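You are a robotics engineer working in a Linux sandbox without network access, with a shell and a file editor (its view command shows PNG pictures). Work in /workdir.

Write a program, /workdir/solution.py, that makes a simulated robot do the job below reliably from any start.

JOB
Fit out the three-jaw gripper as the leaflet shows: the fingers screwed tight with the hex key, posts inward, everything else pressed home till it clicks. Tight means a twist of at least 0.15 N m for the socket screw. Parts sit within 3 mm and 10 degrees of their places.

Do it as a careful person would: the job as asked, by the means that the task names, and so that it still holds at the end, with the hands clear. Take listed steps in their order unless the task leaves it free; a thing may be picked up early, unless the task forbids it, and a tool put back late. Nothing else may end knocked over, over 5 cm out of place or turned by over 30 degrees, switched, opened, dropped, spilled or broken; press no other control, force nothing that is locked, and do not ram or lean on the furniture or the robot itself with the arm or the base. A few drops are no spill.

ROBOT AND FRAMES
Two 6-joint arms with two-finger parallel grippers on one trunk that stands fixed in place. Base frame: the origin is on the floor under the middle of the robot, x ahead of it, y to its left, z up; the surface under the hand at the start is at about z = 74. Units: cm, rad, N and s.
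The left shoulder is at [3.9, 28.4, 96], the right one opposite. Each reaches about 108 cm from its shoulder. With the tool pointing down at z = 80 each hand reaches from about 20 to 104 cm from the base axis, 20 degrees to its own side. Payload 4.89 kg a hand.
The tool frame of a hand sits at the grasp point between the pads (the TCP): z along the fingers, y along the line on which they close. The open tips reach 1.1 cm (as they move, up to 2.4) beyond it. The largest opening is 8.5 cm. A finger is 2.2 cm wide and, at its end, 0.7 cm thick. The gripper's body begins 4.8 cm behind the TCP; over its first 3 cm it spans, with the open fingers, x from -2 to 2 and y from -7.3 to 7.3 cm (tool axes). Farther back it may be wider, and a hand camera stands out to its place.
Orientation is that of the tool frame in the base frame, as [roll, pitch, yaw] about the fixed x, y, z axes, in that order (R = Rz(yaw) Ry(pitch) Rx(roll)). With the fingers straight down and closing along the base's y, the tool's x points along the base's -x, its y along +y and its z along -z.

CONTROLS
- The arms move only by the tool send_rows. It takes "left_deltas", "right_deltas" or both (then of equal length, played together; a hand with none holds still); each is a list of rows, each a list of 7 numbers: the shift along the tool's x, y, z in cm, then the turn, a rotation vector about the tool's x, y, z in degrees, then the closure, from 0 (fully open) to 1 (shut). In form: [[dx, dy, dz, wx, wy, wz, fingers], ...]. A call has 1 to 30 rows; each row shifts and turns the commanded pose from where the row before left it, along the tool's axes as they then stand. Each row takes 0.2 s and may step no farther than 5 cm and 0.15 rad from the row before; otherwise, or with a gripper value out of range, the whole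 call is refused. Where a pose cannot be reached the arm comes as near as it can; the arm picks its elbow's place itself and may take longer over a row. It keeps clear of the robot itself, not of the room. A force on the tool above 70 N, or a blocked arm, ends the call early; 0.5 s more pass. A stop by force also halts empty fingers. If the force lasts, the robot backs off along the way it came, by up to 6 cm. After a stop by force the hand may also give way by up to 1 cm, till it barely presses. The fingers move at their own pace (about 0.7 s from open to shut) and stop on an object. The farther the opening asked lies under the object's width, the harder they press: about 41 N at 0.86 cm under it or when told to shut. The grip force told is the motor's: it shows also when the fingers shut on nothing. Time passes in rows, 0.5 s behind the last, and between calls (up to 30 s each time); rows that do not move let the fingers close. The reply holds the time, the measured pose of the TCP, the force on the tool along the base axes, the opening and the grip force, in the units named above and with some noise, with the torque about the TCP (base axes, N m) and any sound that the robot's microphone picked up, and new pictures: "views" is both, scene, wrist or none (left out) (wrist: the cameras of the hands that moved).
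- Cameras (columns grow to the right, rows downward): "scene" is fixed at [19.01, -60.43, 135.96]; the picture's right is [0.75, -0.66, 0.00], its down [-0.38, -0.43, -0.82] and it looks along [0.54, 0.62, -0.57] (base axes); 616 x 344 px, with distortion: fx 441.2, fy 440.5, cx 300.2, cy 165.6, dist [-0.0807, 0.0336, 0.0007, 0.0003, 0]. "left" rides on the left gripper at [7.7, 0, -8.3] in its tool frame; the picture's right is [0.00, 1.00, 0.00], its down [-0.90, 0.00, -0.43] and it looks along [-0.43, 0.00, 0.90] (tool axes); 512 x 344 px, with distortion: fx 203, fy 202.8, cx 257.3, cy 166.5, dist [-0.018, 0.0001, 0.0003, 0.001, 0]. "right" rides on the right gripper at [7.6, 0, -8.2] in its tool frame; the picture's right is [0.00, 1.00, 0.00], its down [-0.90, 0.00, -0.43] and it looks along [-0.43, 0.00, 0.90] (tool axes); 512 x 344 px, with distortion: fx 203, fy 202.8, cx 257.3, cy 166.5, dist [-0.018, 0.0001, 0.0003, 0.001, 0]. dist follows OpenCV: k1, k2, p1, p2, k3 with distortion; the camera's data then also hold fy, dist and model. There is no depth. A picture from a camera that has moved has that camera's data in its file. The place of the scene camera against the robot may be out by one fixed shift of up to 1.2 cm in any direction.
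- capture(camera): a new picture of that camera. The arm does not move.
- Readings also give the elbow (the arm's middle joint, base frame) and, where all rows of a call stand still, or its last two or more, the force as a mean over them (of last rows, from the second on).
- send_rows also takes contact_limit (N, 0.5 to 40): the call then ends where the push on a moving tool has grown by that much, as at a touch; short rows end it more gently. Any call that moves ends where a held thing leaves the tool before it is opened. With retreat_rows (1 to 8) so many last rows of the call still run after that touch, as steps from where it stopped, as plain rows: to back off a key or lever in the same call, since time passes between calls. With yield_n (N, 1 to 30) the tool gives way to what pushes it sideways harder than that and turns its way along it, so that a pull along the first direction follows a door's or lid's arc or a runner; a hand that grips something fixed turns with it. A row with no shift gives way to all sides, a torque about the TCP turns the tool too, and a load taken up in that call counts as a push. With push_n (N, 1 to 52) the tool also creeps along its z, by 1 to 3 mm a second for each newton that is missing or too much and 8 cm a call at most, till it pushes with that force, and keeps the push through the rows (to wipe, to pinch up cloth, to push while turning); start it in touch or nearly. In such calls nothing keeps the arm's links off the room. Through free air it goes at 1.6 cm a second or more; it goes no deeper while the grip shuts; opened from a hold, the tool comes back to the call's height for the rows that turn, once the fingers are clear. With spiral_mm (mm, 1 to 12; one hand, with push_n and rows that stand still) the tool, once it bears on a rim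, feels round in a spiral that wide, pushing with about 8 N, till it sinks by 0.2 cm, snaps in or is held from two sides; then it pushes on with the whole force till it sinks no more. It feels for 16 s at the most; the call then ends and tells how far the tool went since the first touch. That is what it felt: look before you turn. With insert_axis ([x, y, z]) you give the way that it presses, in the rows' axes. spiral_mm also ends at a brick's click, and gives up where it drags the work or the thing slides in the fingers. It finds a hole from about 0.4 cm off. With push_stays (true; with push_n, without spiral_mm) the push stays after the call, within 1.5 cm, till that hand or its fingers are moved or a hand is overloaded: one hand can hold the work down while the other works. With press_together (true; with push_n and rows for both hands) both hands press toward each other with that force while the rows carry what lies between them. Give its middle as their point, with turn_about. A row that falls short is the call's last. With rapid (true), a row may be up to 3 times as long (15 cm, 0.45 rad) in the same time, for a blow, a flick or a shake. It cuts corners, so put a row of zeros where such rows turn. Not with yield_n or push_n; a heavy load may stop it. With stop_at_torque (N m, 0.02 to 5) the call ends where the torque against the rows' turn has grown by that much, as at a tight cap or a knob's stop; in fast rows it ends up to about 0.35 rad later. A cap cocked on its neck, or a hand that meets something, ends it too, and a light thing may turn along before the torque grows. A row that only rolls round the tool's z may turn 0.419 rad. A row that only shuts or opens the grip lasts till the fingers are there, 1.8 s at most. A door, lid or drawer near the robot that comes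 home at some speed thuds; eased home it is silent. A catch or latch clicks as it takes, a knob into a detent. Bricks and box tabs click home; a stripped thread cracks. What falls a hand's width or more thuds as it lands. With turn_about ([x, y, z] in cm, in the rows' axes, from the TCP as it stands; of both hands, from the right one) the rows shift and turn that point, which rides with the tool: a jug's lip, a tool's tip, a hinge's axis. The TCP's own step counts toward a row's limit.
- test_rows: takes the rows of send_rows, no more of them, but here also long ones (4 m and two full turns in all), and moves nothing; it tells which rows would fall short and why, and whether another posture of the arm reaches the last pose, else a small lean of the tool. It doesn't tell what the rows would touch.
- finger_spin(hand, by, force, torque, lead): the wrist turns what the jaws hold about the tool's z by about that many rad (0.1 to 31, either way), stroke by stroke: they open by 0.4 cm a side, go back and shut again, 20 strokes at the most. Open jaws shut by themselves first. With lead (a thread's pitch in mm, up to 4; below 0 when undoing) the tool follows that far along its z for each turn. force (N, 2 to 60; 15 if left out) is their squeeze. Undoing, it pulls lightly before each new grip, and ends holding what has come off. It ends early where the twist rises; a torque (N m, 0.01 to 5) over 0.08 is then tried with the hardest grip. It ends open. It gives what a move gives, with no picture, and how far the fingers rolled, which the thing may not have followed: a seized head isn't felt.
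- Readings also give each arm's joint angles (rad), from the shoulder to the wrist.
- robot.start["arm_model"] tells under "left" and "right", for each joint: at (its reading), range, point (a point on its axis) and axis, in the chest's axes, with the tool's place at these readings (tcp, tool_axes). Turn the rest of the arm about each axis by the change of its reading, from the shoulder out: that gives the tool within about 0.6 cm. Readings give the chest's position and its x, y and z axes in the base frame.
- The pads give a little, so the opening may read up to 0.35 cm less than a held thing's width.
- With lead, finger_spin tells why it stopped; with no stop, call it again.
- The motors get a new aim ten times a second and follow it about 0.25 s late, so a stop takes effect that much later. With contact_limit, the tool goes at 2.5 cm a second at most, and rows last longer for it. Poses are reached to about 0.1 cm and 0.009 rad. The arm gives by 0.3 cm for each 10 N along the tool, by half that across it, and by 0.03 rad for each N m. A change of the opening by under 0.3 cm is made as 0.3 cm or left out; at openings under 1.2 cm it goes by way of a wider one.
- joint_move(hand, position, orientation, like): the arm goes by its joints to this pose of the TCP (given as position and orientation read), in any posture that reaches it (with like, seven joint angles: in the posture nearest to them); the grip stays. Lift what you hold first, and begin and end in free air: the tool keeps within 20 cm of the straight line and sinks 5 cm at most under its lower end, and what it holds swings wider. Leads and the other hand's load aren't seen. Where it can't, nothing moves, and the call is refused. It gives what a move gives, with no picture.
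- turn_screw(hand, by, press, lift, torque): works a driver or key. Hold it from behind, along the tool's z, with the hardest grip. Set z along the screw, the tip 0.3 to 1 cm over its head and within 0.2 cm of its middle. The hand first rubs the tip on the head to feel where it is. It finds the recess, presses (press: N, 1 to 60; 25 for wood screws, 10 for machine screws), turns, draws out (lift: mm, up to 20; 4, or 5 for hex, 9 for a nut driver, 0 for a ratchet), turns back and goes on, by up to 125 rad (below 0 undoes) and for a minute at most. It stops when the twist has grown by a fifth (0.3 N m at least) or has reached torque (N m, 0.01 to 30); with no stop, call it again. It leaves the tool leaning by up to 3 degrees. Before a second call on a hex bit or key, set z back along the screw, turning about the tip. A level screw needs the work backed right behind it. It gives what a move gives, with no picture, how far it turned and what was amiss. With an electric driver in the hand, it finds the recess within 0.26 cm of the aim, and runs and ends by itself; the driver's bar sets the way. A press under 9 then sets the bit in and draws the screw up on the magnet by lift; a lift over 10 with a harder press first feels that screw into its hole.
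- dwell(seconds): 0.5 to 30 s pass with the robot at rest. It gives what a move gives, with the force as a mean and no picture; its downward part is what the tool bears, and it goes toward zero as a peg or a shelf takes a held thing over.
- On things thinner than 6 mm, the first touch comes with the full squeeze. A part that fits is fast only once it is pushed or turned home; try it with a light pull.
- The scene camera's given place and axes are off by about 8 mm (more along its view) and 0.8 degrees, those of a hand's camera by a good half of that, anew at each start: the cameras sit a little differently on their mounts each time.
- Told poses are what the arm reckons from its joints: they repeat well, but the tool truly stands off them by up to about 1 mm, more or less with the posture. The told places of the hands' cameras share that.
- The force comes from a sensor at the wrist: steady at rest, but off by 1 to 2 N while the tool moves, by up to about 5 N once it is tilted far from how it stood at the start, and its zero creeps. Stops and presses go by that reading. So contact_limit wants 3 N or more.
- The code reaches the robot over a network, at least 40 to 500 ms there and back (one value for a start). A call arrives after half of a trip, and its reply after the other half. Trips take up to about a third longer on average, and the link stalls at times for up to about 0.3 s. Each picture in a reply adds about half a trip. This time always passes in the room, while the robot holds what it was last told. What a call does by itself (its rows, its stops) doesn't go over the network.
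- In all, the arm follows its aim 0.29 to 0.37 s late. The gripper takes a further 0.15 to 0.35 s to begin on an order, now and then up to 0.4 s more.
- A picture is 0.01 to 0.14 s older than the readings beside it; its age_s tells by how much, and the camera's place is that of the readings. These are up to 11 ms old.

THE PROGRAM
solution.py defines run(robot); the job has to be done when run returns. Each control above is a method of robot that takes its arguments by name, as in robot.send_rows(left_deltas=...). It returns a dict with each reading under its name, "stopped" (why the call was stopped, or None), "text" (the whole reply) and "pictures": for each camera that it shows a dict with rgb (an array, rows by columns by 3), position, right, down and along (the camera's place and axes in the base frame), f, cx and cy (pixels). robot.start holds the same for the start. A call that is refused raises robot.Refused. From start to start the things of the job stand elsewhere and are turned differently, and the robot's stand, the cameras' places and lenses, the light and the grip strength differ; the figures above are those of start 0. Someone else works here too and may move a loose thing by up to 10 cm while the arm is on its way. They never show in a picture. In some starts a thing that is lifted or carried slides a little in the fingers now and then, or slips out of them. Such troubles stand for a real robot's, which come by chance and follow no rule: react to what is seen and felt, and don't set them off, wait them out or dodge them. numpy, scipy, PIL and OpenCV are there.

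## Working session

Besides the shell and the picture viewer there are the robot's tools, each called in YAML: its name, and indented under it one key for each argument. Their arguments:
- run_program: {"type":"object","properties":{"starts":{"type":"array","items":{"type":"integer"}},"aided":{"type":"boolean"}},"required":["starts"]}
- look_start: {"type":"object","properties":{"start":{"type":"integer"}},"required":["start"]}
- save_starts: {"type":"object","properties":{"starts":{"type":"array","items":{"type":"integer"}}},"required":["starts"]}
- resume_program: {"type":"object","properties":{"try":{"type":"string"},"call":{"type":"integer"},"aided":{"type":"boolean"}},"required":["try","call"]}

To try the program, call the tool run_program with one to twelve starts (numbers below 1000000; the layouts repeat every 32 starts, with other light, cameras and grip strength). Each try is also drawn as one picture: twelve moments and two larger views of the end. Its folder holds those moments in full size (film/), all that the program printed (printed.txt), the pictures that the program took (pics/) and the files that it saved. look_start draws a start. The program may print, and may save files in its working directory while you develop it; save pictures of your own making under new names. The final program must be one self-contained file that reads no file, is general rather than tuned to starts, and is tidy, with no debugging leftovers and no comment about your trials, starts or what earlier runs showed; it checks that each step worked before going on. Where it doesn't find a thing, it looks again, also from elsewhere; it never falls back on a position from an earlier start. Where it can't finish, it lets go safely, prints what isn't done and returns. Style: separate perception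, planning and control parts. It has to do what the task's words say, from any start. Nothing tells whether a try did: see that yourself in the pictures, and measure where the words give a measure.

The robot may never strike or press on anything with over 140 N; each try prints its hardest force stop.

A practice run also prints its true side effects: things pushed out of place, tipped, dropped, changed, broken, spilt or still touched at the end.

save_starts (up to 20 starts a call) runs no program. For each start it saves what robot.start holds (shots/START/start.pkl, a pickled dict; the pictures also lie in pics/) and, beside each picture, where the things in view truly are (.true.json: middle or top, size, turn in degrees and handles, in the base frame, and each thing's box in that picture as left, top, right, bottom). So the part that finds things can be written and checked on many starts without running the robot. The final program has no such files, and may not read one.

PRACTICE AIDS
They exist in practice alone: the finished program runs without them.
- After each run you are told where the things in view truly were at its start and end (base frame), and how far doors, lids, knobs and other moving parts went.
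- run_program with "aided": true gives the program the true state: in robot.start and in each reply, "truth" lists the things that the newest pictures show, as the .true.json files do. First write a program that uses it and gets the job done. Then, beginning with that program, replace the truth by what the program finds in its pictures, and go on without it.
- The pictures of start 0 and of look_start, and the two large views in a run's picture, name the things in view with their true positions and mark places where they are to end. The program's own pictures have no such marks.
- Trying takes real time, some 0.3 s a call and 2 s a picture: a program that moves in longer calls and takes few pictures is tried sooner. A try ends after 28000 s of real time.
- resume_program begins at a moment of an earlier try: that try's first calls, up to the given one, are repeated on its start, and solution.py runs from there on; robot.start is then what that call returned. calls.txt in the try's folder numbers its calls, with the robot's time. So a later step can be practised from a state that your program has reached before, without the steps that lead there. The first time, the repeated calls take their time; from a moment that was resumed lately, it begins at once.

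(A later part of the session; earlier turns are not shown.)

```bash
cd /workdir; cat src/d_control.py; sed -n 1,330p src/e_job.py
```

```text
# ======================================================================
# Control
# ======================================================================

class Hands:
    """Moves the two hands along paths of poses and keeps track of what they were told."""

    def __init__(self, robot):
        self.robot, self.reply, self.clicks = robot, robot.start, 0
        self.aim = {hand: self.pose(hand) for hand in SIDE}
        self.opening = {hand: 0.0 if self.squeeze(hand) > 10 else self.gap(hand) for hand in SIDE}
        self.gripped = {hand: self.gap(hand) for hand in SIDE}      # the gap at which the fingers last came to rest
        self.mount = {hand: Pose(CAMERA_MOUNT.p, CAMERA_MOUNT.R) for hand in SIDE}

    def pose(self, hand):
        R = Rotation.from_euler("xyz", self.reply[hand + "_orientation"]).as_matrix()
        return Pose(self.reply[hand + "_position"], R)

    def gap(self, hand):
        return float(np.clip(self.reply[hand + "_finger_gap"], 0, FULL_GAP))

    def squeeze(self, hand):
        return self.reply[hand + "_gripper_force"]

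    def force(self, hand):
        return norm(vec(*self.reply[hand + "_wrist_force"]))

    def twist(self, hand):
        return self.reply[hand + "_torque"][2]

    def send(self, rows, views="none", **options):
        """Plays six-number rows at the present openings; tells why they were stopped, if so."""
        count = max(map(len, rows.values()))
        deltas = {}
        for hand, own in rows.items():
            closure = float(np.clip(1 - self.opening[hand] / FULL_GAP, 0, 1))
            own = list(own) + [np.zeros(6)] * (count - len(own))
            deltas[hand + "_deltas"] = [[*map(float, row), closure] for row in own]
        for first in range(0, count, 30):
            piece = {name: own[first:first + 30] for name, own in deltas.items()}
            self.reply = self.robot.send_rows(**piece, **options, views=views if first + 30 >= count else "none")
            self.clicks += "snap" in str(self.reply.get("heard"))
            if self.reply["stopped"]:
                break
        return self.reply["stopped"]

    def move(self, paths, step=4.5, **options):
        rows = {hand: rows_along(hand, [self.aim[hand], *path], step) for hand, path in paths.items()}
        stopped = self.send(rows, **options)
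        for hand, path in paths.items():
            self.aim[hand] = self.reckon_aim(hand, path[-1], bool(stopped) or "push_n" in options)
        return stopped

    def reckon_aim(self, hand, goal, cut_short):
        """Where the commanded pose now lies: at the goal, unless the readings say otherwise."""
        now = self.pose(hand)
        error = now.p - goal.p
        p = goal.p + np.where(np.abs(error) > 0.12, error, 0.25 * error)
        if cut_short:
            p[2] = now.p[2]
        return Pose(p, now.R if norm(turn_vector(now.R.T @ goal.R)) > 0.5 else goal.R)

    def go(self, paths, **options):
        """Moves through free air and makes sure that the hands arrive."""
        for _ in range(3):
            stopped = self.move(paths, **options)
            if stopped:
                raise Failed(f"a move was stopped ({stopped})")
            if all(is_near(self.pose(hand), path[-1], 0.25, 1.5) for hand, path in paths.items()):
                return
            if any(self.force(hand) > 12 for hand in paths):
                raise Failed("a hand has met something")
            paths = {hand: [path[-1]] * 3 for hand, path in paths.items()}
        raise Failed("an arm does not get where it should")

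    def way_to(self, hand, goal):
        """An empty hand's path to a pose: straight if it is close by, else up, over and down."""
        now = self.aim[hand]
        if is_near(now.at_height(0), goal.at_height(0), 1.5, 12):
            return [goal]
        return [now.at_height(max(now.p[2], TRAVEL)), goal.at_height(max(goal.p[2], TRAVEL)), goal]

    def touch(self, hand, goal, limit=4, step=0.2):
        """Moves toward a pose until something is felt; tells how far short it ended."""
        self.move({hand: [goal]}, step, contact_limit=limit)
        return norm(self.pose(hand).p - goal.p) if self.reply["stopped"] else 0.0

    def push(self, hand, force, **options):
        """Pushes along the tool for a moment."""
        self.move({hand: [self.aim[hand]] * 4}, push_n=force, **options)

    def roll(self, hand, angle, pivot, pace=12, **options):
        """Rolls the tool clockwise, as seen from above, about a point that rides with it."""
        count = int(np.ceil(abs(angle) / pace))
        stopped = self.send({hand: [vec(0, 0, 0, 0, 0, angle / count)] * count}, turn_about=pivot.tolist(), **options)
        self.aim[hand] = self.pose(hand)
        return stopped

    def back_off(self, hand, distance):
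        """Draws back along the tool from a contact; the commanded pose may lie deeper than the tool does."""
        self.move({hand: [self.aim[hand].ahead(-distance)]}, 1.5)

    def set_gap(self, hand, gap):
        self.opening[hand] = gap
        self.send({hand: [np.zeros(6)]})
        self.gripped[hand] = self.gap(hand)
        return self.gap(hand)

    def holds(self, hand):
        return self.opening[hand] == 0 and self.gap(hand) > 0.35

    def views(self):
        return [View(picture, hand, self.pose(hand), self.mount[hand], self.gap(hand))
                for hand, picture in self.reply["pictures"].items() if hand in SIDE]

    def look(self, paths):
        """Moves, lets the hands come to rest, and gives what their cameras see."""
        stopped = self.move({hand: [*path, path[-1], path[-1]] for hand, path in paths.items()}, views="wrist")
        if stopped:
            raise Failed(f"a move was stopped ({stopped})")
        return [view for view in self.views() if view.hand in paths]


# ======================================================================
# The job
# ======================================================================

TIGHT = 0.25            # N m, with a margin over the twist that is asked for
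SCREW_TRAVEL = 0.8      # from where a screw rests to where it is home
STROKE = 0.1            # how far a screw sinks in one stroke of the wrist
RECESS = 0.5            # how far the key goes into a screw's head
KEY_REACH = 10.3        # the key is gripped anew once its tip has slid this far beyond the TCP


class Job:
    """The leaflet's steps, each made of looking, planning, moving and checking."""

    def __init__(self, robot):
        self.robot, self.hands = robot, Hands(robot)
        self.bench = self.planner = None
        self.troubles, self.upset = (Failed, robot.Refused), False
        self.held = {}      # hand: the kind of part in it, and that part's pose in the tool frame

    # ---- Looking

    def survey(self, hub, round_=0):
        """Both hands look over their halves of the table, from other places in each round."""
        stations = [((-14, 34, 0, -10), (5, 34, 0, 0), (5, 14, 0, 0), (-14, 14, 0, -10)),
                    ((-6, 30, 70, 0), (10, 32, 40, 0), (8, 20, 60, 0), (-12, 20, 60, 0))][round_ % 2]
        views = []
        for hand in SIDE:
            self.hands.opening[hand] = FULL_GAP
        for x, y, yaw, pitch in stations:
            views += self.hands.look({hand: self.hands.way_to(hand, Pose(
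                [max(hub[0] + x, 36), np.clip(hub[1] + side * y, -42, 40), 95], tool(side * yaw, pitch)))
                for hand, side in SIDE.items()})
        return views

    def circle(self, hand, hub, height):
        """One hand looks at the fixture from four sides."""
        self.make_way(hand)
        views = []
        for yaw in (90, 0, -90, -179):
            pose = Pose([*hub[:2], height], tool(yaw * SIDE[hand]))
            views += self.hands.look({hand: [pose] if views else self.hands.way_to(hand, pose)})
        return views

    def get_bearings(self):
        """Finds the fixture, fits both cameras to it, and finds the parts."""
        hands = self.hands
        views = hands.views() or hands.look({hand: hands.way_to(hand, PARK[hand]) for hand in SIDE})
        overview = self.survey(find_fixture(views).p)
        fixture, fixtures, views = find_fixture(overview[4:]), {}, list(overview)
        for hand in SIDE:
            close = self.circle(hand, fixture.p, 86.5)
            fixtures[hand] = calibrate(close + [view for view in overview[4:] if view.hand == hand], fixture)
            views += close
        self.bench = Bench(fixtures, overview)
        if not self.take_stock(views):
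            self.take_stock(views + self.survey(fixture.p, 1))
        if self.bench.key is None:
            raise Failed("the key is not to be seen")
        self.planner = Planner(self.bench, self.robot.start)

    def take_stock(self, views):
        """Finds the loose parts; tells whether all of them showed beyond doubt."""
        bench, looks = self.bench, [Look(view, self.bench) for view in views]
        bench.parts = find_parts(looks, bench, {KEY: 1, LOOSE_KEY: int(bench.disturbed)})
        if bench.loose(KEY):
            bench.key = bench.loose(KEY)[0]
        elif bench.key:
            self.find_holder(looks)
        bench.parts += find_parts(looks, bench, bench.wanting())
        return not any(bench.wanting().values())

    def look_aloft(self, views):
        """Looks on top of the gripper's body for what is wanting; a find there ousts fainter ones on the table."""
        bench, upper = self.bench, self.bench.upper_level()
        for part in find_parts([Look(view, upper) for view in views], upper, bench.wanting()):
            doubtful = [other for other in bench.loose(part.kind) if not other.certain]
            if all(other.quality < part.quality for other in doubtful):
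                bench.parts = [part] + [other for other in bench.parts if other not in doubtful]

    def find_holder(self, looks):
        """Follows the key's empty holder if it has been moved."""
        place = self.bench.key.pose
        holder = first(find_parts(looks, self.bench, {HOLDER: 1}))
        if holder and 0.6 < norm((holder.pose.p - place.p)[:2]) < 12:
            place.p[:2] = holder.pose.p[:2]

    def search(self):
        """Looks for all the loose parts anew, and from more places if some do not show."""
        hub = self.bench.frame.p
        views = self.survey(hub) + self.circle("left", hub, 90.5)
        if not self.take_stock(views):
            views += self.survey(hub, 1)
            if not self.take_stock(views):
                self.look_aloft(views)

    def sight(self, part, hand, pose):
        """Looks at a part from a pose and corrects its place; tells whether it was where it was thought to be."""
        bench, kind = self.bench.level_of(part), part.kind
        self.make_way(hand)
        look = Look(self.hands.look({hand: self.hands.way_to(hand, pose)})[0], bench)
        for other in bench.parts:
            if other is not part:
                look.hide(other)
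        earlier = part.looks if kind.lies and bench.near_fixture(part.pose.p, 1.5) else []
        found = fit_posture(kind, part.posture, part.pose.p, 0, [look, *earlier], bench)
        rate(found, found.looks)
        if not found.plain:
            found = first(find_parts([look], bench, {kind: 1}))
        if found is None and bench.near_fixture(part.pose.p, 1):
            return True     # the fixture may hide it from here
        if found is None:
            bench.parts.remove(part)
            raise Failed(f"the {kind.name} is not where it was seen")
        way = UP if kind.is_round else X
        if kind in (KEY, PIN, PAD) and (found.pose.R @ way) @ (part.pose.R @ way) < 0:
            found.reverse()
        if kind is PAD and bench.disturbed:
            find_bore(found)
        same = norm(found.pose.p - part.pose.p) < 0.6 and (found.pose.R @ way) @ (part.pose.R @ way) > 0.94
        part.pose, part.quality, part.posture, part.looks = found.pose, found.quality, found.posture, found.looks
        return same

    # ---- Handling

    def is_parked(self, hand):
        return is_near(self.hands.aim[hand], PARK[hand], 1, 5)

    def make_way(self, hand):
        other = OTHER[hand]
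        if not self.is_parked(other):
            self.hands.go({other: self.hands.way_to(other, PARK[other])})

    def carry_over(self, hand, goal):
        points = load_points(self.hands.gap(hand), *self.held[hand])
        self.hands.go({hand: self.planner.low_way(hand, self.hands.aim[hand], goal, points)})
        self.check_hold(hand)

    def carry(self, hand, goal):
        """Carries a load to a pose in free air; the last of the way down goes by feel, in case it hangs low."""
        self.carry_over(hand, goal)
        if not is_near(self.hands.aim[hand], goal, 0.25, 2) and self.hands.touch(hand, goal, 6, 0.5) > 0.3:
            raise Failed(f"the {self.held[hand][0].name} met something on its way down")
        self.check_hold(hand)

    def look_from(self, hand, pose):
        """What a loaded hand sees from a pose."""
        self.carry(hand, pose)
        return self.hands.look({hand: [pose]})[0]

    def grasp(self, part, plan):
        """Takes a part with the grip that a plan gives, after a close look; None if the plan gives none."""
        for _ in range(3):
            grip = plan(part)
            if grip is None:
                return None
            self.hands.opening[grip.hand] = grip.opening
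            if self.sight(part, grip.hand, grip.hover):
                break
        grip = plan(part)
        if grip is not None:
            self.close_on(grip)
        return grip

    def close_on(self, grip):
        """Goes down to a part, to the very table for a thin one, takes it and lifts it."""
        hands, hand, kind = self.hands, grip.hand, grip.part.kind
        failed = [] if kind is KEY else self.planner.failed
        self.make_way(hand)
        failed.append(grip.pose)    # until the fingers have closed on the part
        hands.opening[hand] = grip.opening
        hands.go({hand: hands.way_to(hand, grip.hover) + [grip.pose.ahead(-5)]})
        beyond = 0.35 if kind in (PIN, SCREW) else 0
        short = hands.touch(hand, grip.pose.ahead(beyond), 4, 0.35)
        if short > beyond + 0.3:
            self.give_up_grip(grip, f"something is in the way of the {kind.name}")
        if short:
            hands.back_off(hand, 0.08)
        gap = hands.set_gap(hand, 0)
        if not (abs(gap - grip.width) < 0.45 if grip.ready else gap > 0.4):
            self.give_up_grip(grip, f"the fingers did not close on the {kind.name}")
        failed.pop()
        self.bench.parts.remove(grip.part)
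        self.held[hand] = LOOSE_KEY if kind is KEY else kind, grip.held
        hands.go({hand: [self.planner.lift_off(grip, load_points(gap, *self.held[hand]))]}, step=2)
        self.check_hold(hand)

    def give_up_grip(self, grip, reason):
        self.hands.set_gap(grip.hand, grip.opening)
        self.hands.go({grip.hand: [grip.hover]})
        raise Failed(reason)

    def check_hold(self, hand):
        """Makes sure that a hand still has its part, and by the same place."""
        hands, (kind, held) = self.hands, self.held[hand]
        if not hands.holds(hand):
            del self.held[hand]
            raise Failed(f"the {kind.name} slipped from the fingers")
        if abs(hands.gap(hand) - hands.gripped[hand]) > 0.3:
            hands.gripped[hand] = hands.gap(hand)
            self.held[hand] = kind, held.shifted(-3.5 * hands.aim[hand].R[2])
            raise Failed(f"the {kind.name} slid down in the fingers")

    def lay_down(self, hand):
        """Puts what a hand holds on open table."""
        hands, (kind, held) = self.hands, self.held[hand]
        gap = min(hands.gap(hand) + 1.2, FULL_GAP)
        pose = self.planner.lay_down_pose(hand, kind, held, gap)
        self.make_way(hand)
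        self.carry_over(hand, pose.shifted(2 * UP))
        hands.touch(hand, pose.at_height(TABLE), 4, 0.3)
        self.check_hold(hand)
        lying = hands.pose(hand) @ held
        hands.move({hand: [hands.aim[hand].shifted(0.05 * UP)]})
        hands.set_gap(hand, gap)
        del self.held[hand]
        hands.back_off(hand, 6)
        posture = kind.postures[int(kind.tipped(lying.R[2]) > 60)]
        yaw = heading(lying.R[:, 2 if posture[0] else 0])
        self.bench.parts.append(Part(kind, resting(kind, posture, self.bench, *lying.p[:2], yaw), 1.0, posture))

    def nudge(self, part):
        """Pushes a part away from what hems it in; tells whether there was a way to."""
        stroke = self.planner.find_nudge(part)
        if stroke is None:
            return False
        hands, (hand, start, end) = self.hands, stroke
        self.planner.failed.append(start)
        self.make_way(hand)
        hands.opening[hand] = 0
        hands.go({hand: hands.way_to(hand, start.ahead(-8)) + [start.ahead(-5)]})
        if hands.touch(hand, start, 4, 0.35) < 0.3:
            hands.touch(hand, end, 6, 0.3)
        hands.back_off(hand, 8)
        return True

    def relocate(self, part):
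        """Moves a part to open table. One that cannot be gripped, or was missed twice, is nudged instead."""
        misses = sum(norm(pose.p - part.pose.p) < 5 for pose in self.planner.failed)
        if misses % 3 != 2 and (grip := self.grasp(part, self.planner.any_grip)):
            self.lay_down(grip.hand)
            if part.usable:
                return
        elif not self.nudge(part):
            self.planner.failed.append(part.pose)
            raise Failed(f"there is no room to grip the {part.kind.name}")
        self.bench.disturbed = True
        self.search()

    def hand_over(self, giver):
        """The other hand takes a lying part by its head, so that it points along the fingers."""
        hands, taker, (kind, held) = self.hands, OTHER[giver], self.held[giver]
        giving, taking = self.planner.meeting(giver, kind, held)
        width = 2 * kind.radius(kind.half_length)
        hands.opening[taker] = width + 1.8
        self.carry(giver, giving)
        hands.go({taker: hands.way_to(taker, taking.ahead(-10)) + [taking.ahead(-10), taking.ahead(-3)]})
        blocked = hands.touch(taker, taking, 5, 0.4) > 0.3
        if blocked or abs(hands.set_gap(taker, 0) - width) > 0.35:
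            hands.set_gap(taker, width + 1.8)
            hands.go({taker: [taking.ahead(-10)]})
            raise Failed(f"the {kind.name} could not be handed over")
        hands.set_gap(giver, hands.gap(giver) + 1.6)
        del self.held[giver]
        self.held[taker] = kind, held_by_head(kind)
        back = giving.ahead(-10)
        hands.go({giver: [giving.ahead(-4).shifted(taking.R[:, 2]), back, back.at_height(TRAVEL), PARK[giver]]})
        self.check_hold(taker)
        return taker

    def fetch(self, kind, place=None):
        """Gets a part of this kind into a hand, ready to be mounted; tells which hand."""
        def plan(part):
            if kind is SCREW and self.bench.near_fixture(part.pose.p, 1):
                return None     # which end is the head does not show against the dark plate
            return first(self.planner.ready_grip(hand, part, place) for hand in self.planner.hands_for(part))

        for _ in range(7):
            parts = self.bench.loose(kind)
            if not parts:
                raise Failed(f"no {kind.name} is to be seen")
            part = first(part for part in parts if part.aloft) or first(filter(plan, parts))
            if part is None or part.aloft:
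                self.relocate(part or first(filter(self.planner.any_grip, parts)) or parts[0])
            elif grip := self.grasp(part, plan):
                return self.hand_over(grip.hand) if kind.lies else grip.hand
        raise Failed(f"no good grip on a {kind.name} was found")

    # ---- Mounting

    def insert(self, hand, place):
        """Sets the held part into its place, feeling for it if need be, and lets go; gives the tool's pose there."""
        hands, (kind, held) = self.hands, self.held[hand]
        gap = hands.gap(hand) + 1.2
        home = self.planner.mount_pose(hand, kind, held, place, gap)
        if home is None:
            raise Failed(f"there is no room to mount the {kind.name}")
        entry = 1.45 if kind is PIN else 1.25

        def height():
            return hands.pose(hand).p[2] - home.p[2]

        self.carry(hand, home.shifted((entry + 1) * UP))
        hands.touch(hand, home.shifted(-0.3 * UP))
        if height() > 0.45:
            hands.push(hand, 8 if kind in (FINGER, SCREW) else 14, spiral_mm=4)
        if height() > entry - 0.35:
            hands.back_off(hand, 4)
            raise Failed(f"the {kind.name} did not go in")
        hands.set_gap(hand, gap)
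        del self.held[hand]
        hands.back_off(hand, 4)
        return home

    def press_home(self, hand, kind, place, R):
        """Presses on a part's top with the shut fingers; tells how far it then stands proud."""
        hands = self.hands
        top = self.bench.fixtures[hand] @ place @ vec(POST * (kind is FINGER), 0, kind.half_length + tip_reach(0))
        pose = Pose(top, R)
        hands.go({hand: [pose.at_height(max(hands.aim[hand].p[2], top[2] + 2)), pose.shifted(2 * UP)]})
        hands.set_gap(hand, 0)
        hands.touch(hand, pose.shifted(-0.7 * UP))
        for force in (6,) if kind in (FINGER, SCREW) else (20, 32, 38, 44):
            clicks = hands.clicks
            if hands.pose(hand).p[2] > top[2] - 0.45:
                hands.push(hand, force)
            if hands.clicks > clicks:
                break
```

```bash
cd /workdir; sed -n 330,610p src/e_job.py
```

```text
                break
        proud = hands.pose(hand).p[2] - top[2]
        hands.back_off(hand, 4)
        return proud

    def pull_out(self, hand, kind, held, home):
        """Tries a part with a light pull; tells whether it came out, in which case the hand holds it."""
        hands, width = self.hands, 2 * kind.radius(kind.half_length - 0.2)
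        hands.set_gap(hand, width + 1.2)
        hands.go({hand: [home.shifted(2.5 * UP)]})
        hands.touch(hand, home)
        if hands.set_gap(hand, 0) < 0.4:
            raise Failed(f"the {kind.name} is not in its place")
        if hands.touch(hand, hands.aim[hand].shifted(2 * UP), 10, 0.15) and hands.holds(hand):
            hands.set_gap(hand, width + 1.2)
            hands.back_off(hand, 4)
            return False
        self.held[hand] = kind, held
        hands.back_off(hand, 3)
        self.check_hold(hand)
        return True

    def mount(self, kind, place):
        """Mounts one part. A pin clicks one way round only, so one that stays loose is turned over."""
        for _ in range(4):
            hand = self.fetch(kind, place)
            held, clicks = self.held[hand][1], self.hands.clicks
            home = self.insert(hand, place)
            proud = self.press_home(hand, kind, place, home.R)
            if proud < -0.45:
                raise Failed(f"the {kind.name} is not in its place")
            seated = abs(proud) < 0.3 if kind in (FINGER, SCREW) else self.hands.clicks > clicks
            if kind is PIN and proud < 0.25:
                held = held @ Pose(R=turn(X, 180))
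            if seated or not self.pull_out(hand, kind, held, home.shifted(max(proud, 0) * UP)):
                self.bench.mounted.append(Part(kind, self.bench.frame @ place))
                return
            self.lay_down(hand)
        raise Failed(f"the {kind.name} does not go home")

    # ---- Screwing

    def key_hand(self):
        """The hand that holds the key, if any; a key that lies about is picked up."""
        if self.bench.loose(LOOSE_KEY):
            self.gauge_key(self.fetch(LOOSE_KEY))
        return first(self.held)

    def take_key(self, place):
        """Gets the key, well held, into a hand that can turn this screw; tells which hand."""
        hand = self.key_hand()
        if hand and self.planner.turns_screw(hand, place) and (self.held[hand][1] @ KEY_TIP)[2] < KEY_REACH:
            return hand
        self.put_key_back()
        grip = self.grasp(self.bench.key, lambda key: self.planner.key_grip(key, place))
        if grip is None:
            raise Failed("the key cannot be taken")
        self.gauge_key(grip.hand)
        return grip.hand

    def gauge_key(self, hand):
        """Finds where the held key's tip is: its reach by touching the table, the rest by sight."""
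        hands, held = self.hands, self.held[hand][1]
        tip = held @ KEY_TIP
        pose = self.planner.gauge_pose(hand, tip[2])
        view = self.look_from(hand, pose.shifted(3 * UP))
        if not hands.touch(hand, pose.shifted(-4 * UP), 4, 0.17):
            raise Failed("the key does not reach the table")
        tip[2] = hands.pose(hand).p[2] - TABLE + 0.05
        seen = find_key_tip(view, tip[2])
        self.held[hand] = LOOSE_KEY, held.shifted((tip if seen is None else seen) - held @ KEY_TIP)
        hands.back_off(hand, 3)

    def draw_tight(self, hand, tip, zero):
        """Turns on in small steps until the screw holds the twist, then eases off; tells whether it did."""
        hands = self.hands
        for _ in range(10):
            hands.roll(hand, 3, tip, pace=1.5)
            if hands.twist(hand) - zero > TIGHT:
                hands.roll(hand, -6, tip, pace=2)
                return True
        return False

    def drive(self, hand, place):
        """Turns a screw in strokes, lifting the key and going back by whole flats, until it is tight.

        It breaks off where the key stops biting or slides far out of the fingers. Tells whether the screw
        got tight, and how far the key seems to have slid."""
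        hands, tip = self.hands, self.held[hand][1] @ KEY_TIP
        head = self.bench.fixtures[hand] @ place @ (UP * SCREW.half_length)
        farthest, end = free_yaw(hand, head) + vec(166, -142)
        home = -RECESS - SCREW_TRAVEL
        yaw, due, slid, idle = farthest, -RECESS, 0.0, 0

        def over(lift):
            return Pose(head + lift * UP, tool(yaw)) @ Pose(-tip)

        def height():
            return (hands.pose(hand) @ tip - head)[2]

        self.carry(hand, over(1.5))
        zero = hands.twist(hand)
        for stroke in range(16):
            hands.touch(hand, over(home - 0.5), 4, 0.17)
            before = height()
            if stroke == idle == 1:
                hands.push(hand, 7, spiral_mm=3)
                head[:2] = (hands.pose(hand) @ tip)[:2]
            if height() < home - 0.2:
                break
            stopped = hands.roll(hand, yaw - end, tip, push_n=4, stop_at_torque=0.1)
            self.check_hold(hand)
            if stopped and self.draw_tight(hand, tip, zero):
                return height() > home - 0.2, height() - home
            idle = 0 if before - height() > 0.6 * STROKE else idle + 1
            due = max(home, min(height(), due - (0 if idle else STROKE)))
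            slid = height() - due
            if idle == 2 or not idle and tip[2] + slid > KEY_REACH:
                break
            lift = height() + 1.4
            hands.back_off(hand, 1.5)
            lean, yaw = lean_and_yaw(hand, hands.aim[hand])
            yaw = farthest - (farthest - yaw - 5) % 60
            hands.go({hand: [Pose(hands.aim[hand].p, turn(lean) @ tool(yaw)), over(lift)]})
            self.check_hold(hand)
        return False, slid

    def tighten(self, place):
        """Drives a screw home, gauging the key anew whenever it may have shifted in the fingers."""
        for _ in range(8):
            hand = self.take_key(place)
            tight, slid = self.drive(hand, place)
            self.hands.back_off(hand, 3)
            self.held[hand] = LOOSE_KEY, self.held[hand][1].shifted(max(slid, 0) * UP)
            if slid > 0.15 or not tight:
                self.gauge_key(hand)
            if tight:
                return
        raise Failed("the screw does not get tight")

    def is_home(self, place):
        """Feels with the fingertips whether a screw's head is down on its finger."""
        for hand in sorted(SIDE, key=self.is_parked):
            if pose := self.planner.mount_pose(hand, SCREW, held_by_head(SCREW), place, 2.5):
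                self.make_way(hand)
                self.hands.go({hand: self.hands.way_to(hand, pose.at_height(TRAVEL))})
                return self.press_home(hand, SCREW, place.shifted(-SCREW_TRAVEL * UP), pose.R) < 0.2
        raise Failed("the screw is out of reach")

    def check_screw(self, place):
        for _ in range(3):
            self.put_key_back()
            if self.is_home(place):
                return
            self.tighten(place)
        raise Failed("the screw does not go home")

    def stand_key(self, hand):
        """Stands the held key in its holder, which is looked for first."""
        hands, bench, held = self.hands, self.bench, self.held[hand][1]
        home = self.planner.holder_pose(hand, held)
        if home is None:
            raise Failed("the key's holder is out of reach")
        before = bench.key.pose.p.copy()
        self.find_holder([Look(self.look_from(hand, home @ Pose([-7, 0, -6.5])), bench)])
        home = home.shifted(bench.key.pose.p - before)

        def is_in():
            return hands.pose(hand).p[2] - home.p[2] < 2.2

        self.carry(hand, home.shifted(5.5 * UP))
        hands.touch(hand, home.shifted(-0.2 * UP), 7, 0.25)
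        if not is_in():
            hands.push(hand, 8, spiral_mm=6)
        self.check_hold(hand)
        if not is_in():
            raise Failed("the key did not go into its holder")
        hands.set_gap(hand, 3.5)
        del self.held[hand]
        bench.parts.append(bench.key)
        hands.back_off(hand, 8)
        self.sight(bench.key, hand, hands.aim[hand])

    def put_key_back(self):
        if hand := self.key_hand():
            self.stand_key(hand)
        if not self.bench.loose(KEY):
            raise Failed("the key is not to be seen")

    # ---- The whole

    def clear_round_fixture(self):
        """Moves the parts away that would be out of reach once the earlier ones are mounted."""
        bench = self.bench
        for _ in range(10):
            near = [part for part in bench.parts if clearance(TOWER, bench.frame.local(part.pose.p)) < 5]
            part = first(part for part in near
                         if part.kind in PLACES and (part.aloft or not self.planner.stays_in_reach(part)))
            if part is None:
                return
            self.relocate(part)

    def park(self):
        for hand in SIDE:
            self.make_way(hand)

    def recover(self):
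        """Draws the hands back and puts down what they hold."""
        hands = self.hands
        for hand in SIDE:
            if not self.is_parked(hand):
                hands.back_off(hand, 3)
        for hand, (kind, held) in list(self.held.items()):
            if not hands.holds(hand):
                del self.held[hand]
            elif kind is LOOSE_KEY and held.R[2, 2] < -0.9:
                self.gauge_key(hand)
                self.stand_key(hand)
            else:
                self.lay_down(hand)

    def attempt(self, step, *arguments, tries=12):
        """Does a step; after a failure it tidies up, looks everything over and tries again."""
        for _ in range(tries):
            try:
                if self.upset:
                    self.recover()
                    if self.planner:
                        self.bench.disturbed = True
                        self.search()
                    self.upset = False
                step(*arguments)
                return True
            except self.troubles as trouble:
                print(f"Trouble: {trouble}")
                self.upset = True
        return False

    def let_go(self):
        """Leaves the work with empty hands; what cannot be put away is set down where it is."""
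        hands = self.hands
        with suppress(*self.troubles):
            self.recover()
        with suppress(*self.troubles):
            for hand in list(self.held):
                hands.touch(hand, hands.aim[hand].at_height(TABLE), 4, 0.4)
                hands.set_gap(hand, min(hands.gap(hand) + 1.5, FULL_GAP))
                hands.back_off(hand, 8)
            self.park()

    def steps(self):
        """What there is to do, in the leaflet's order; each as its name, a method and its arguments."""
        def mounting(*kinds):
            return [(f"mount {kind.name} {i + 1}", self.mount, kind, place)
                    for kind in kinds for i, place in enumerate(PLACES[kind])]

        def each_screw(verb, method):
            return [(f"{verb} screw {i + 1}", method, place) for i, place in enumerate(PLACES[SCREW])]

        return [*mounting(BLUE, RED, PUSHER, PIN, FINGER, SCREW), *each_screw("tighten", self.tighten),
                ("put the key back", self.put_key_back), *each_screw("check", self.check_screw),
                *mounting(PAD), ("draw the hands back", self.park)]

    def work(self):
        """Does the job as far as it can; gives the names of the steps that are left."""
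        left = self.steps()
        if self.attempt(self.get_bearings, tries=3):
            self.attempt(self.clear_round_fixture, tries=3)
            while left and self.attempt(*left[0][1:]):
                left.pop(0)
        if left:
            self.let_go()
        return [name for name, *_ in left]


def run(robot):
    left = Job(robot).work()
    print("Not done: " + ", ".join(left) if left else "The gripper is fitted out.")
```

```bash
cd /workdir; sed -n 1,400p src/b_see.py
```

```text
# ======================================================================
# Perception
# ======================================================================

class View:
    """A hand camera's picture, with the tool pose at which it was taken."""

    def __init__(self, picture, hand, tool_pose, mount, gap):
        self.hand, self.tool, self.mount, self.gap = hand, tool_pose, mount, gap
        self.rgb = picture["rgb"].astype(np.float32)
        self.focal = vec(picture["f"], picture.get("fy", picture["f"]))
        self.centre = vec(picture["cx"], picture["cy"])
        self.dist = vec(*picture.get("dist", [0] * 5))
        self.shape = self.rgb.shape[:2]

    @property
    def camera(self):
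        return self.tool @ self.mount

    def project(self, points, camera=None):
        c = (camera or self.camera).local(points)
        depth = np.maximum(c[..., 2], 0.3)
        x, y = c[..., 0] / depth, c[..., 1] / depth
        r2 = np.minimum(x * x + y * y, 4)
        k1, k2, p1, p2 = self.dist[:4]
        k = 1 + k1 * r2 + k2 * r2 * r2
        x_, y_ = np.clip(x, -2, 2), np.clip(y, -2, 2)
        return np.stack([x * k + 2 * p1 * x_ * y_ + p2 * (r2 + 2 * x_ * x_),
                         y * k + 2 * p2 * x_ * y_ + p1 * (r2 + 2 * y_ * y_)], -1) * self.focal + self.centre

    def on_plane(self, pixels, z):
        """Where the rays through these pixels meet a level plane."""
        xy = (np.asarray(pixels, float) - self.centre) / self.focal
        ideal = xy
        for _ in range(2):
            r2 = (ideal ** 2).sum(-1, keepdims=True)
            ideal = xy / (1 + self.dist[0] * r2 + self.dist[1] * r2 * r2)
        camera = self.camera
        rays = np.concatenate([ideal, np.ones_like(ideal[..., :1])], -1) @ camera.R.T
        return camera.p + rays * ((z - camera.p[2]) / np.minimum(rays[..., 2], -1e-3))[..., None]

    def ground(self):
        return self.on_plane(np.stack(np.indices(self.shape)[::-1], -1), TABLE)

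    def cover(self, solids, grow=0):
        """The pixels that these solids cover."""
        mask = np.zeros(self.shape, np.uint8)
        camera = self.camera
        for solid in solids:
            points = solid.corners()
            if camera.local(points)[:, 2].min() < 1:
                points = solid.skin(solid.half.max() / 4)
                points = points[camera.local(points)[:, 2] > 0.5]
            if len(points) > 2:
                hull = cv2.convexHull(np.round(self.project(points) * 16).astype(np.int32))
                cv2.fillConvexPoly(mask, hull, 1, shift=4)
        if grow:
            mask = cv2.dilate(mask, cv2.getStructuringElement(cv2.MORPH_ELLIPSE, (2 * grow + 1,) * 2))
        return mask > 0

    def own_hand(self, grow=4):
        return self.cover(placed(hand_solids(self.gap)[:-1], self.tool), grow)

    def colour(self, blur):
        """Brightness, warmth (red over blue) and greenness, all as logarithms."""
        r, g, b = np.moveaxis(np.log(cv2.GaussianBlur(self.rgb, (0, 0), blur) + 4), -1, 0)
        return np.dstack([(r + g + b) / 3, r - b, g - (r + b) / 2])


def sample(image, pixels, outside=0.0):
    """Bilinear samples of an image at (column, row) places."""
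    flat = np.asarray(pixels, np.float32).reshape(-1, 2)
    count = len(flat)
    flat = np.pad(flat, ((0, -count % 1024), (0, 0))).reshape(-1, 1024, 2)
    values = cv2.remap(image.astype(np.float32), flat, None, cv2.INTER_LINEAR,
                       borderMode=cv2.BORDER_CONSTANT, borderValue=(outside,) * 4)
    return values.reshape(-1, *image.shape[2:])[:count].reshape(*pixels.shape[:-1], *image.shape[2:])


def grid(xs, ys, z=0.0):
    return np.array([(x, y, z) for x in xs for y in ys], float)


def table_colour(colour, usable):
    """The commonest warm colour among the usable pixels."""
    pixels = colour[usable][::3]
    pixels = pixels[pixels[:, 1] > 0.12]
    if len(pixels) < 200:
        raise Failed("the table is not in view")
    mode = np.median(pixels, axis=0)
    for _ in range(4):
        distance = norm((pixels - mode) / vec(0.5, 0.1, 0.04))
        mode = np.median(pixels[distance <= np.median(distance)], axis=0)
    return mode


def find_fixture(views):
    """The fixture's rough pose, by its pattern of dark, steel and bare table."""
    around = grid(np.arange(-13, 10, 1.5), np.arange(-11, 31, 1.5))
    apart = clearance(FIXTURE, around)
    tops = lambda solids: np.vstack([p[p[:, 2] > p[:, 2].max() - 0.01] for p in (
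        Solid(s.pose, s.half - vec(0.5, 0.5, 0), s.is_round).skin(1.3) for s in solids)])
    dark = tops([BODY, *TRAYS])
    pattern = [dark[clearance(CROWN, dark) > 0.8], tops([PORT_BLOCK, *JAW_BARS]),
               around[(apart > 1) & (apart < 3)]]
    evidence = []
    for view in views:
        colour, ground, free = view.colour(1.0), view.ground(), ~view.own_hand(12)
        table = table_colour(colour, free & (np.abs(ground[..., 1]) < 45) & (norm(ground[..., :2]) < 100))
        light, warmth = colour[..., 0] - table[0], colour[..., 1] / table[1]
        grey = np.clip(3 - 4.5 * warmth, -1, 1)
        maps = [np.minimum(grey, np.clip(-4 * light, -1, 1)), np.minimum(grey, np.clip(4 * light + 1, -1, 1)), -grey]
        evidence.append([m * free for m in maps])

    def best_of(places, yaws):
        scores = np.zeros((len(yaws), len(places)))
        for row, yaw in zip(scores, yaws):
            for view, maps in zip(views, evidence):
                for points, image in zip(pattern, maps):
                    row += sample(image, view.project(places[:, None] + points @ turn(UP, yaw).T)).mean(1)
        i, j = np.unravel_index(scores.argmax(), scores.shape)
        return Pose(places[j], turn(UP, yaws[i]))

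    pose = best_of(grid(np.arange(32, 92, 1.5), np.arange(-24, 24.1, 1.5), TABLE), [-12, 0, 12])
    near = np.arange(-2, 2.1, 0.4)
    return best_of(pose.p + grid(near, near), heading(pose.R[:, 0]) + np.arange(-8, 9, 2))


def fixture_edges():
    """Points on the fixture's sharpest edges, each with the way to the bright side of it."""
    def rim(centre, radius, count, bright_outside=True):
        points = ring(radius, centre[2], count, centre)
        return points, unit(points - centre) * (1 if bright_outside else -1)

    def border(solid, spacing):
        points, inward = [], []
        for axis, sign in itertools.product((0, 1), (1, -1)):
            for along in np.arange(0.4 - solid.half[1 - axis], solid.half[1 - axis] - 0.3, spacing):
                q = solid.half * sign * np.eye(3)[axis] + along * np.eye(3)[1 - axis] + solid.half * UP
                points.append(solid.pose @ q)
                inward.append(-sign * solid.pose.R[:, axis])
        return np.array(points), np.array(inward)

    edges = [border(bar, 0.45) for bar in JAW_BARS] + [border(PORT_BLOCK, 0.55)]
    edges += [rim(UP * JAW_TOP, 1.4, 20, False), rim(UP * JAW_TOP, 0.85, 16)]
    for jaw in JAWS:
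        edges += [rim(jaw @ vec(PIN_RADIUS, 0, JAW_TOP), 0.52, 12), rim(jaw @ vec(SCREW_RADIUS, 0, JAW_TOP), 0.38, 8)]
    return [np.vstack(column) for column in zip(*edges)]


def hidden(solids, points, eye):
    """Which points these solids hide from the eye."""
    steps = np.arange(0.4, 9, 0.4)[:, None, None]
    return clearance(solids, points + steps * unit(eye - points)).min(0) < -0.05


def find_edges(view, image, points, across, reach):
    """Searches across each model edge for the steepest rise of the image; gives pixels, normals and rises."""
    pixels = view.project(points)
    along = unit(view.project(points + 0.02 * np.cross(across, UP)) - pixels)
    normal = np.c_[-along[:, 1], along[:, 0]]
    normal *= np.sign((normal * (view.project(points + 0.02 * across) - pixels)).sum(1))[:, None]
    offsets = np.arange(-reach - 0.75, reach + 0.76, 0.25)
    profile = sample(image, pixels[:, None] + offsets[:, None] * normal[:, None], np.nan)
    rise = np.nan_to_num(profile[:, 6:] - profile[:, :-6])
    peak, rows = np.clip(rise.argmax(1), 1, rise.shape[1] - 2), np.arange(len(rise))
    before, top, after = (rise[rows, peak + k] for k in (-1, 0, 1))
    between = np.clip(0.5 * (before - after) / np.minimum(before - 2 * top + after, -1e-6), -1, 1)
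    found = pixels + (offsets[3:-3][peak] + 0.25 * between)[:, None] * normal
    return found, normal, np.where((top >= before) & (top >= after), top, 0)


def fit_edges(views, fixture):
    """Fits one hand's camera mount and the fixture's pose, as that hand reckons it, to its views.

    Gives the share of edges that fit, the fixture's pose and the mount."""
    points, across = fixture_edges()
    mount = views[0].mount
    mount.p, mount.R = CAMERA_MOUNT.p, CAMERA_MOUNT.R
    greys = [cv2.GaussianBlur(view.rgb.mean(2), (0, 0), 0.6) for view in views]
    usable = []
    for view in views:
        world = fixture @ points
        blocked = sample(view.own_hand(14), view.project(world), 1) > 0
        usable.append(~blocked & ~hidden(placed(TOWER, fixture), world, view.camera.p))
    state, rough = np.zeros(11), fixture
    spread = vec(0.5, 0.5, 0.5, 0.3, 0.3, 0.3, 2, 2, 0.05, 3, 0.5)

    def poses(s):
        return CAMERA_MOUNT @ Pose(s[:3], turn(s[3:6])), rough @ Pose(s[6:9], turn(UP, s[9]))

    for reach, farthest in ((14, 22), (10, 22), (6, 22), (3, 22), (5, 60), (3.5, 60), (2.5, 60), (2, 60), (2, 60)):
        matches = []
        for view, grey, use in zip(views, greys, usable):
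            found, normal, rise = find_edges(view, grey, fixture @ points[use], across[use] @ fixture.R.T, reach)
            good = (rise > 0.05 * np.median(grey)) & (norm(view.camera.p - fixture @ (UP * JAW_TOP)) < farthest)
            matches.append((points[use][good], found[good], normal[good]))

        def misfit(s):
            camera, frame = poses(s)
            errors = [((view.project(frame @ model, view.tool @ camera) - found) * normal).sum(1) + s[10]
                      for view, (model, found, normal) in zip(views, matches)]
            return np.concatenate([*errors, np.tile(0.1 * s / spread, 4), np.tile(3 * s[8], 100)])

        state = least_squares(misfit, state, loss="cauchy", f_scale=max(0.35, reach / 6), max_nfev=8).x
        camera, fixture = poses(state)
        mount.p, mount.R = camera.p, camera.R
    fitting = np.abs(misfit(state)[:sum(len(model) for model, _, _ in matches)]) < 0.8
    return fitting.sum() / max(1, sum(use.sum() for use in usable)), fixture, camera


def calibrate(views, rough):
    """Corrects a hand's camera mount in place, trying all round the fixture's rough pose; gives the exact pose."""
    fits = [fit_edges(views, rough.shifted(shift)) for shift in [0, *ring(1, 0, 6)]]
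    share, fixture, camera = max(fits, key=lambda fit: fit[0])
    if share < 0.65:
        raise Failed("the gripper's body was not made out")
    views[0].mount.p, views[0].mount.R = camera.p, camera.R
    return fixture


@dataclass(eq=False)
class Part:
    kind: Kind
    pose: Pose
    quality: float = 0.0    # how plainly it shows, up to about 0.6
    posture: tuple = UPRIGHT
    looks: list = field(default_factory=list)
    aloft: bool = False     # whether it has fallen onto the gripper's body

    @property
    def solids(self):
        return placed(self.kind.solids + (KEY_STAND if self.kind is KEY else []), self.pose)

    @property
    def plain(self):
        return self.quality > (0.1 if self.kind in (PIN, SCREW) else 0.22)

    @property
    def certain(self):
        return self.quality > 0.2

    @property
    def usable(self):
        """Whether it rests in the posture from which it can be put to use."""
        return self.posture == self.kind.postures[0]

    @property
    def axis(self):
        return self.pose.R[:, 2]

    def reverse(self):
        """Takes the part to be the other way round."""
        if self.kind is KEY:
            self.pose = self.pose @ Pose(R=turn(UP, 180))
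        else:
            self.pose, self.posture = self.pose @ Pose(R=turn(X, 180)), (180 - self.posture[0], 0)


def sharpness(ray):
    """How much a view from that far and that steep is worth; 1 from 25 cm straight above."""
    return (25 * np.maximum(ray[..., 2], 0) / (ray ** 2).sum(-1)) ** 3


def plan_view(views, images, points):
    """The mean of what the views show at these points, and the weight behind it; NaN pixels do not count."""
    total, weight = np.zeros(points.shape[:-1]), np.zeros(points.shape[:-1])
    for view, image in zip(views, images):
        seen = sample(image, view.project(points), np.nan)
        w = np.isfinite(seen) * sharpness(view.camera.p - points)
        total += w * np.nan_to_num(seen)
        weight += w
    return total / (weight + 1e-6), weight


class Bench:
    """What stands fast: the fixture, the table's edges, the leaflet, and what has been mounted so far."""

    def __init__(self, fixtures, views):
        self.fixtures = fixtures
        self.frame = Pose(np.mean([f.p for f in fixtures.values()], axis=0), fixtures["left"].R)
        self.mounted, self.parts = [], []
        self.key = None             # the key as it last stood in its holder
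        self.disturbed = False      # whether parts may have fallen into other postures
        self.aloft = False          # whether the top of the gripper's body stands in for the table
        bare, paper = [], []
        for view in views:
            colour, free = view.colour(1.0), ~view.own_hand() & ~view.cover(placed(FIXTURE, self.frame))
            near = norm(self.frame.local(view.ground()) / vec(20, 45, 1)) < 1
            light, warmth, green = np.moveaxis(colour - table_colour(colour, free & near), -1, 0)
            bare.append(np.where(free, (np.abs(warmth) < 0.14) & (np.abs(green) < 0.05), np.nan))
            paper.append(np.where(free, (warmth < -0.15) & (light > 0.25), np.nan))
        self.front = -self.table_end(views, bare, -X, 15, np.arange(-35, 36, 2.0))
        self.back = self.table_end(views, bare, X, 10, np.r_[32:46:1.0, -46:-32:1.0], share=0.6)
        self.left = self.table_end(views, bare, Y, 35, np.arange(-10, 16, 1.0))
        self.right = -self.table_end(views, bare, -Y, 35, np.arange(-15, 11, 1.0))
        self.leaflet = self.find_leaflet(views, paper)

    def table_end(self, views, bare, way, start, across, share=0.5):
        """How far the bare table goes from the hub in one direction."""
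        steps = np.arange(start, 80, 0.5)
        points = steps[:, None, None] * way + across[:, None] * np.cross(UP, way)
        seen = plan_view(views, bare, self.frame @ points)[0].mean(1)
        return steps[np.argmax(ndimage.maximum_filter1d(seen, 5, origin=-2) < share)]

    def find_leaflet(self, views, paper):
        """The leaflet as a leaning slab on a foot, placed by the white rim along its lower edge."""
        def contrast(poses, inside, outside):
            points = np.array([pose @ np.vstack([inside, outside]) for pose in poses])
            seen = plan_view(views, paper, self.frame @ points)[0]
            return poses[np.argmax(seen[:, :len(inside)].mean(1) - seen[:, len(inside):].mean(1))]

        along = np.arange(-15, 16, 1.5)
        edge = contrast([Pose([x, 0, 0], turn(UP, yaw)) for x in np.arange(9, 30, 0.25) for yaw in range(-16, 17)],
                        grid([0.3, 0.7], along), grid([-0.3, -1], along))
        edge = contrast([edge @ Pose([0, y, 0]) for y in np.arange(-12, 12.1, 0.5)],
                        grid([0.3, 0.7], [-20.5, -19, -17, 17, 19, 20.5]),
                        grid([0.3, 0.7], [-25, -23, -22, 22, 23, 25]))
        slab = box(0, 33, -21.5, 21.5, -0.8, 0.3).placed(Pose(R=turn(Y, -55)))
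        return placed([slab, box(-0.2, 20, -22, 22, 0, 0.6)], self.frame @ edge)

    def upper_level(self):
        bench = copy(self)
        bench.aloft = True
        return bench

    def level_of(self, part):
        return self.upper_level() if part.aloft else self

    def floor(self, points):
        """The height of what a part would lie on: the table, the base plate or a tray, or aloft the body's top."""
        local = self.frame.local(points) * vec(1, 1, 0)
        height = np.full(local.shape[:-1], PORT_TOP * self.aloft)
        for solid in (BODY, *CROWN) if self.aloft else (PLATE, *TRAYS):
            middle = solid.pose.p[2]
            height[solid.distance(local + middle * UP) < 0] = middle + solid.half[2]
        return TABLE + height

    def loose(self, kind):
        """The loose parts of a kind, the plainest first."""
        return sorted((part for part in self.parts if part.kind is kind), key=lambda part: -part.quality)

    def wanting(self):
        """How many of each kind are neither mounted nor seen beyond doubt."""
        known = [part.kind for part in self.mounted + [part for part in self.parts if part.certain]]
        return {LOOSE_KEY: int(KEY not in known and LOOSE_KEY not in known),
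                **{kind: len(places) - known.count(kind) for kind, places in PLACES.items()}}

    def near_fixture(self, point, margin=2.0):
        return clearance(FIXTURE, self.frame.local(point)) < margin

    def room(self):
        """The table, the wall at its left, the stores behind, the leaflet, and the robot's stand."""
        return [*placed([box(self.front, 80, self.right, self.left, -10, 0),
                         box(-90, 80, self.left + 1.5, self.left + 20, -10, 150),
                         box(self.back, 80, self.right, self.left, 0, 13),
                         box(self.back + 13, 80, self.right, self.left, 0, 60)], self.frame),
                *self.leaflet, PEDESTAL]

    def obstacles(self, but=None):
        things = [part for part in self.mounted + self.parts if part is not but]
        return [*self.room(), *placed(FIXTURE, self.frame), self.key.solids[-1], *(s for t in things for s in t.solids)]


def smooth_over(image, weight, sigma):
    """A blur that draws only on the weighted pixels."""
    size = image.shape[1::-1]
    stack = cv2.resize(np.dstack([image * weight[..., None], weight]).astype(np.float32), None,
                       fx=0.25, fy=0.25, interpolation=cv2.INTER_AREA)
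    stack = cv2.GaussianBlur(stack, (0, 0), sigma / 4) + 0.01 * cv2.GaussianBlur(stack, (0, 0), sigma)
    stack = cv2.resize(stack, size)
    return stack[..., :-1] / (stack[..., -1:] + 1e-6)


def ramp(value, none, full):
    return np.clip((value - none) / (full - none), 0, 1)


class Look:
    """A view turned into maps of how much each pixel looks like each material, NaN where it cannot tell."""

    def __init__(self, view, bench):
        self.view, frame = view, bench.fixtures[view.hand]
        colour = view.colour(0.6)
        ground = frame.local(view.ground())
        scale = view.focal[0] / (view.camera.p[2] - TABLE)
        low = placed([PLATE, *TRAYS], frame)
        lids = [solid.face(UP) for solid in low]
        on_table = ((ground[..., 0] > bench.front + 0.7) & (ground[..., 0] < bench.back - 3)
                    & (ground[..., 1] > bench.right + 1.5) & (ground[..., 1] < bench.left - 1.5))
        self.clear = ~view.own_hand() & ~view.cover(bench.leaflet, 2)
        mounted = [solid for part in bench.mounted for solid in part.solids]
        free = self.clear & on_table & ~view.cover(placed([*TOWER, NOOK], frame) + mounted, 2)
        table = free & ~view.cover(low, 2)
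        usual = table_colour(colour, table)
        if bench.aloft:
            free = self.clear & view.cover(placed(TOWER, frame), 4) & ~view.cover(mounted, 2)
            lids, table = [BODY_LID.placed(frame)], np.zeros_like(table)
```

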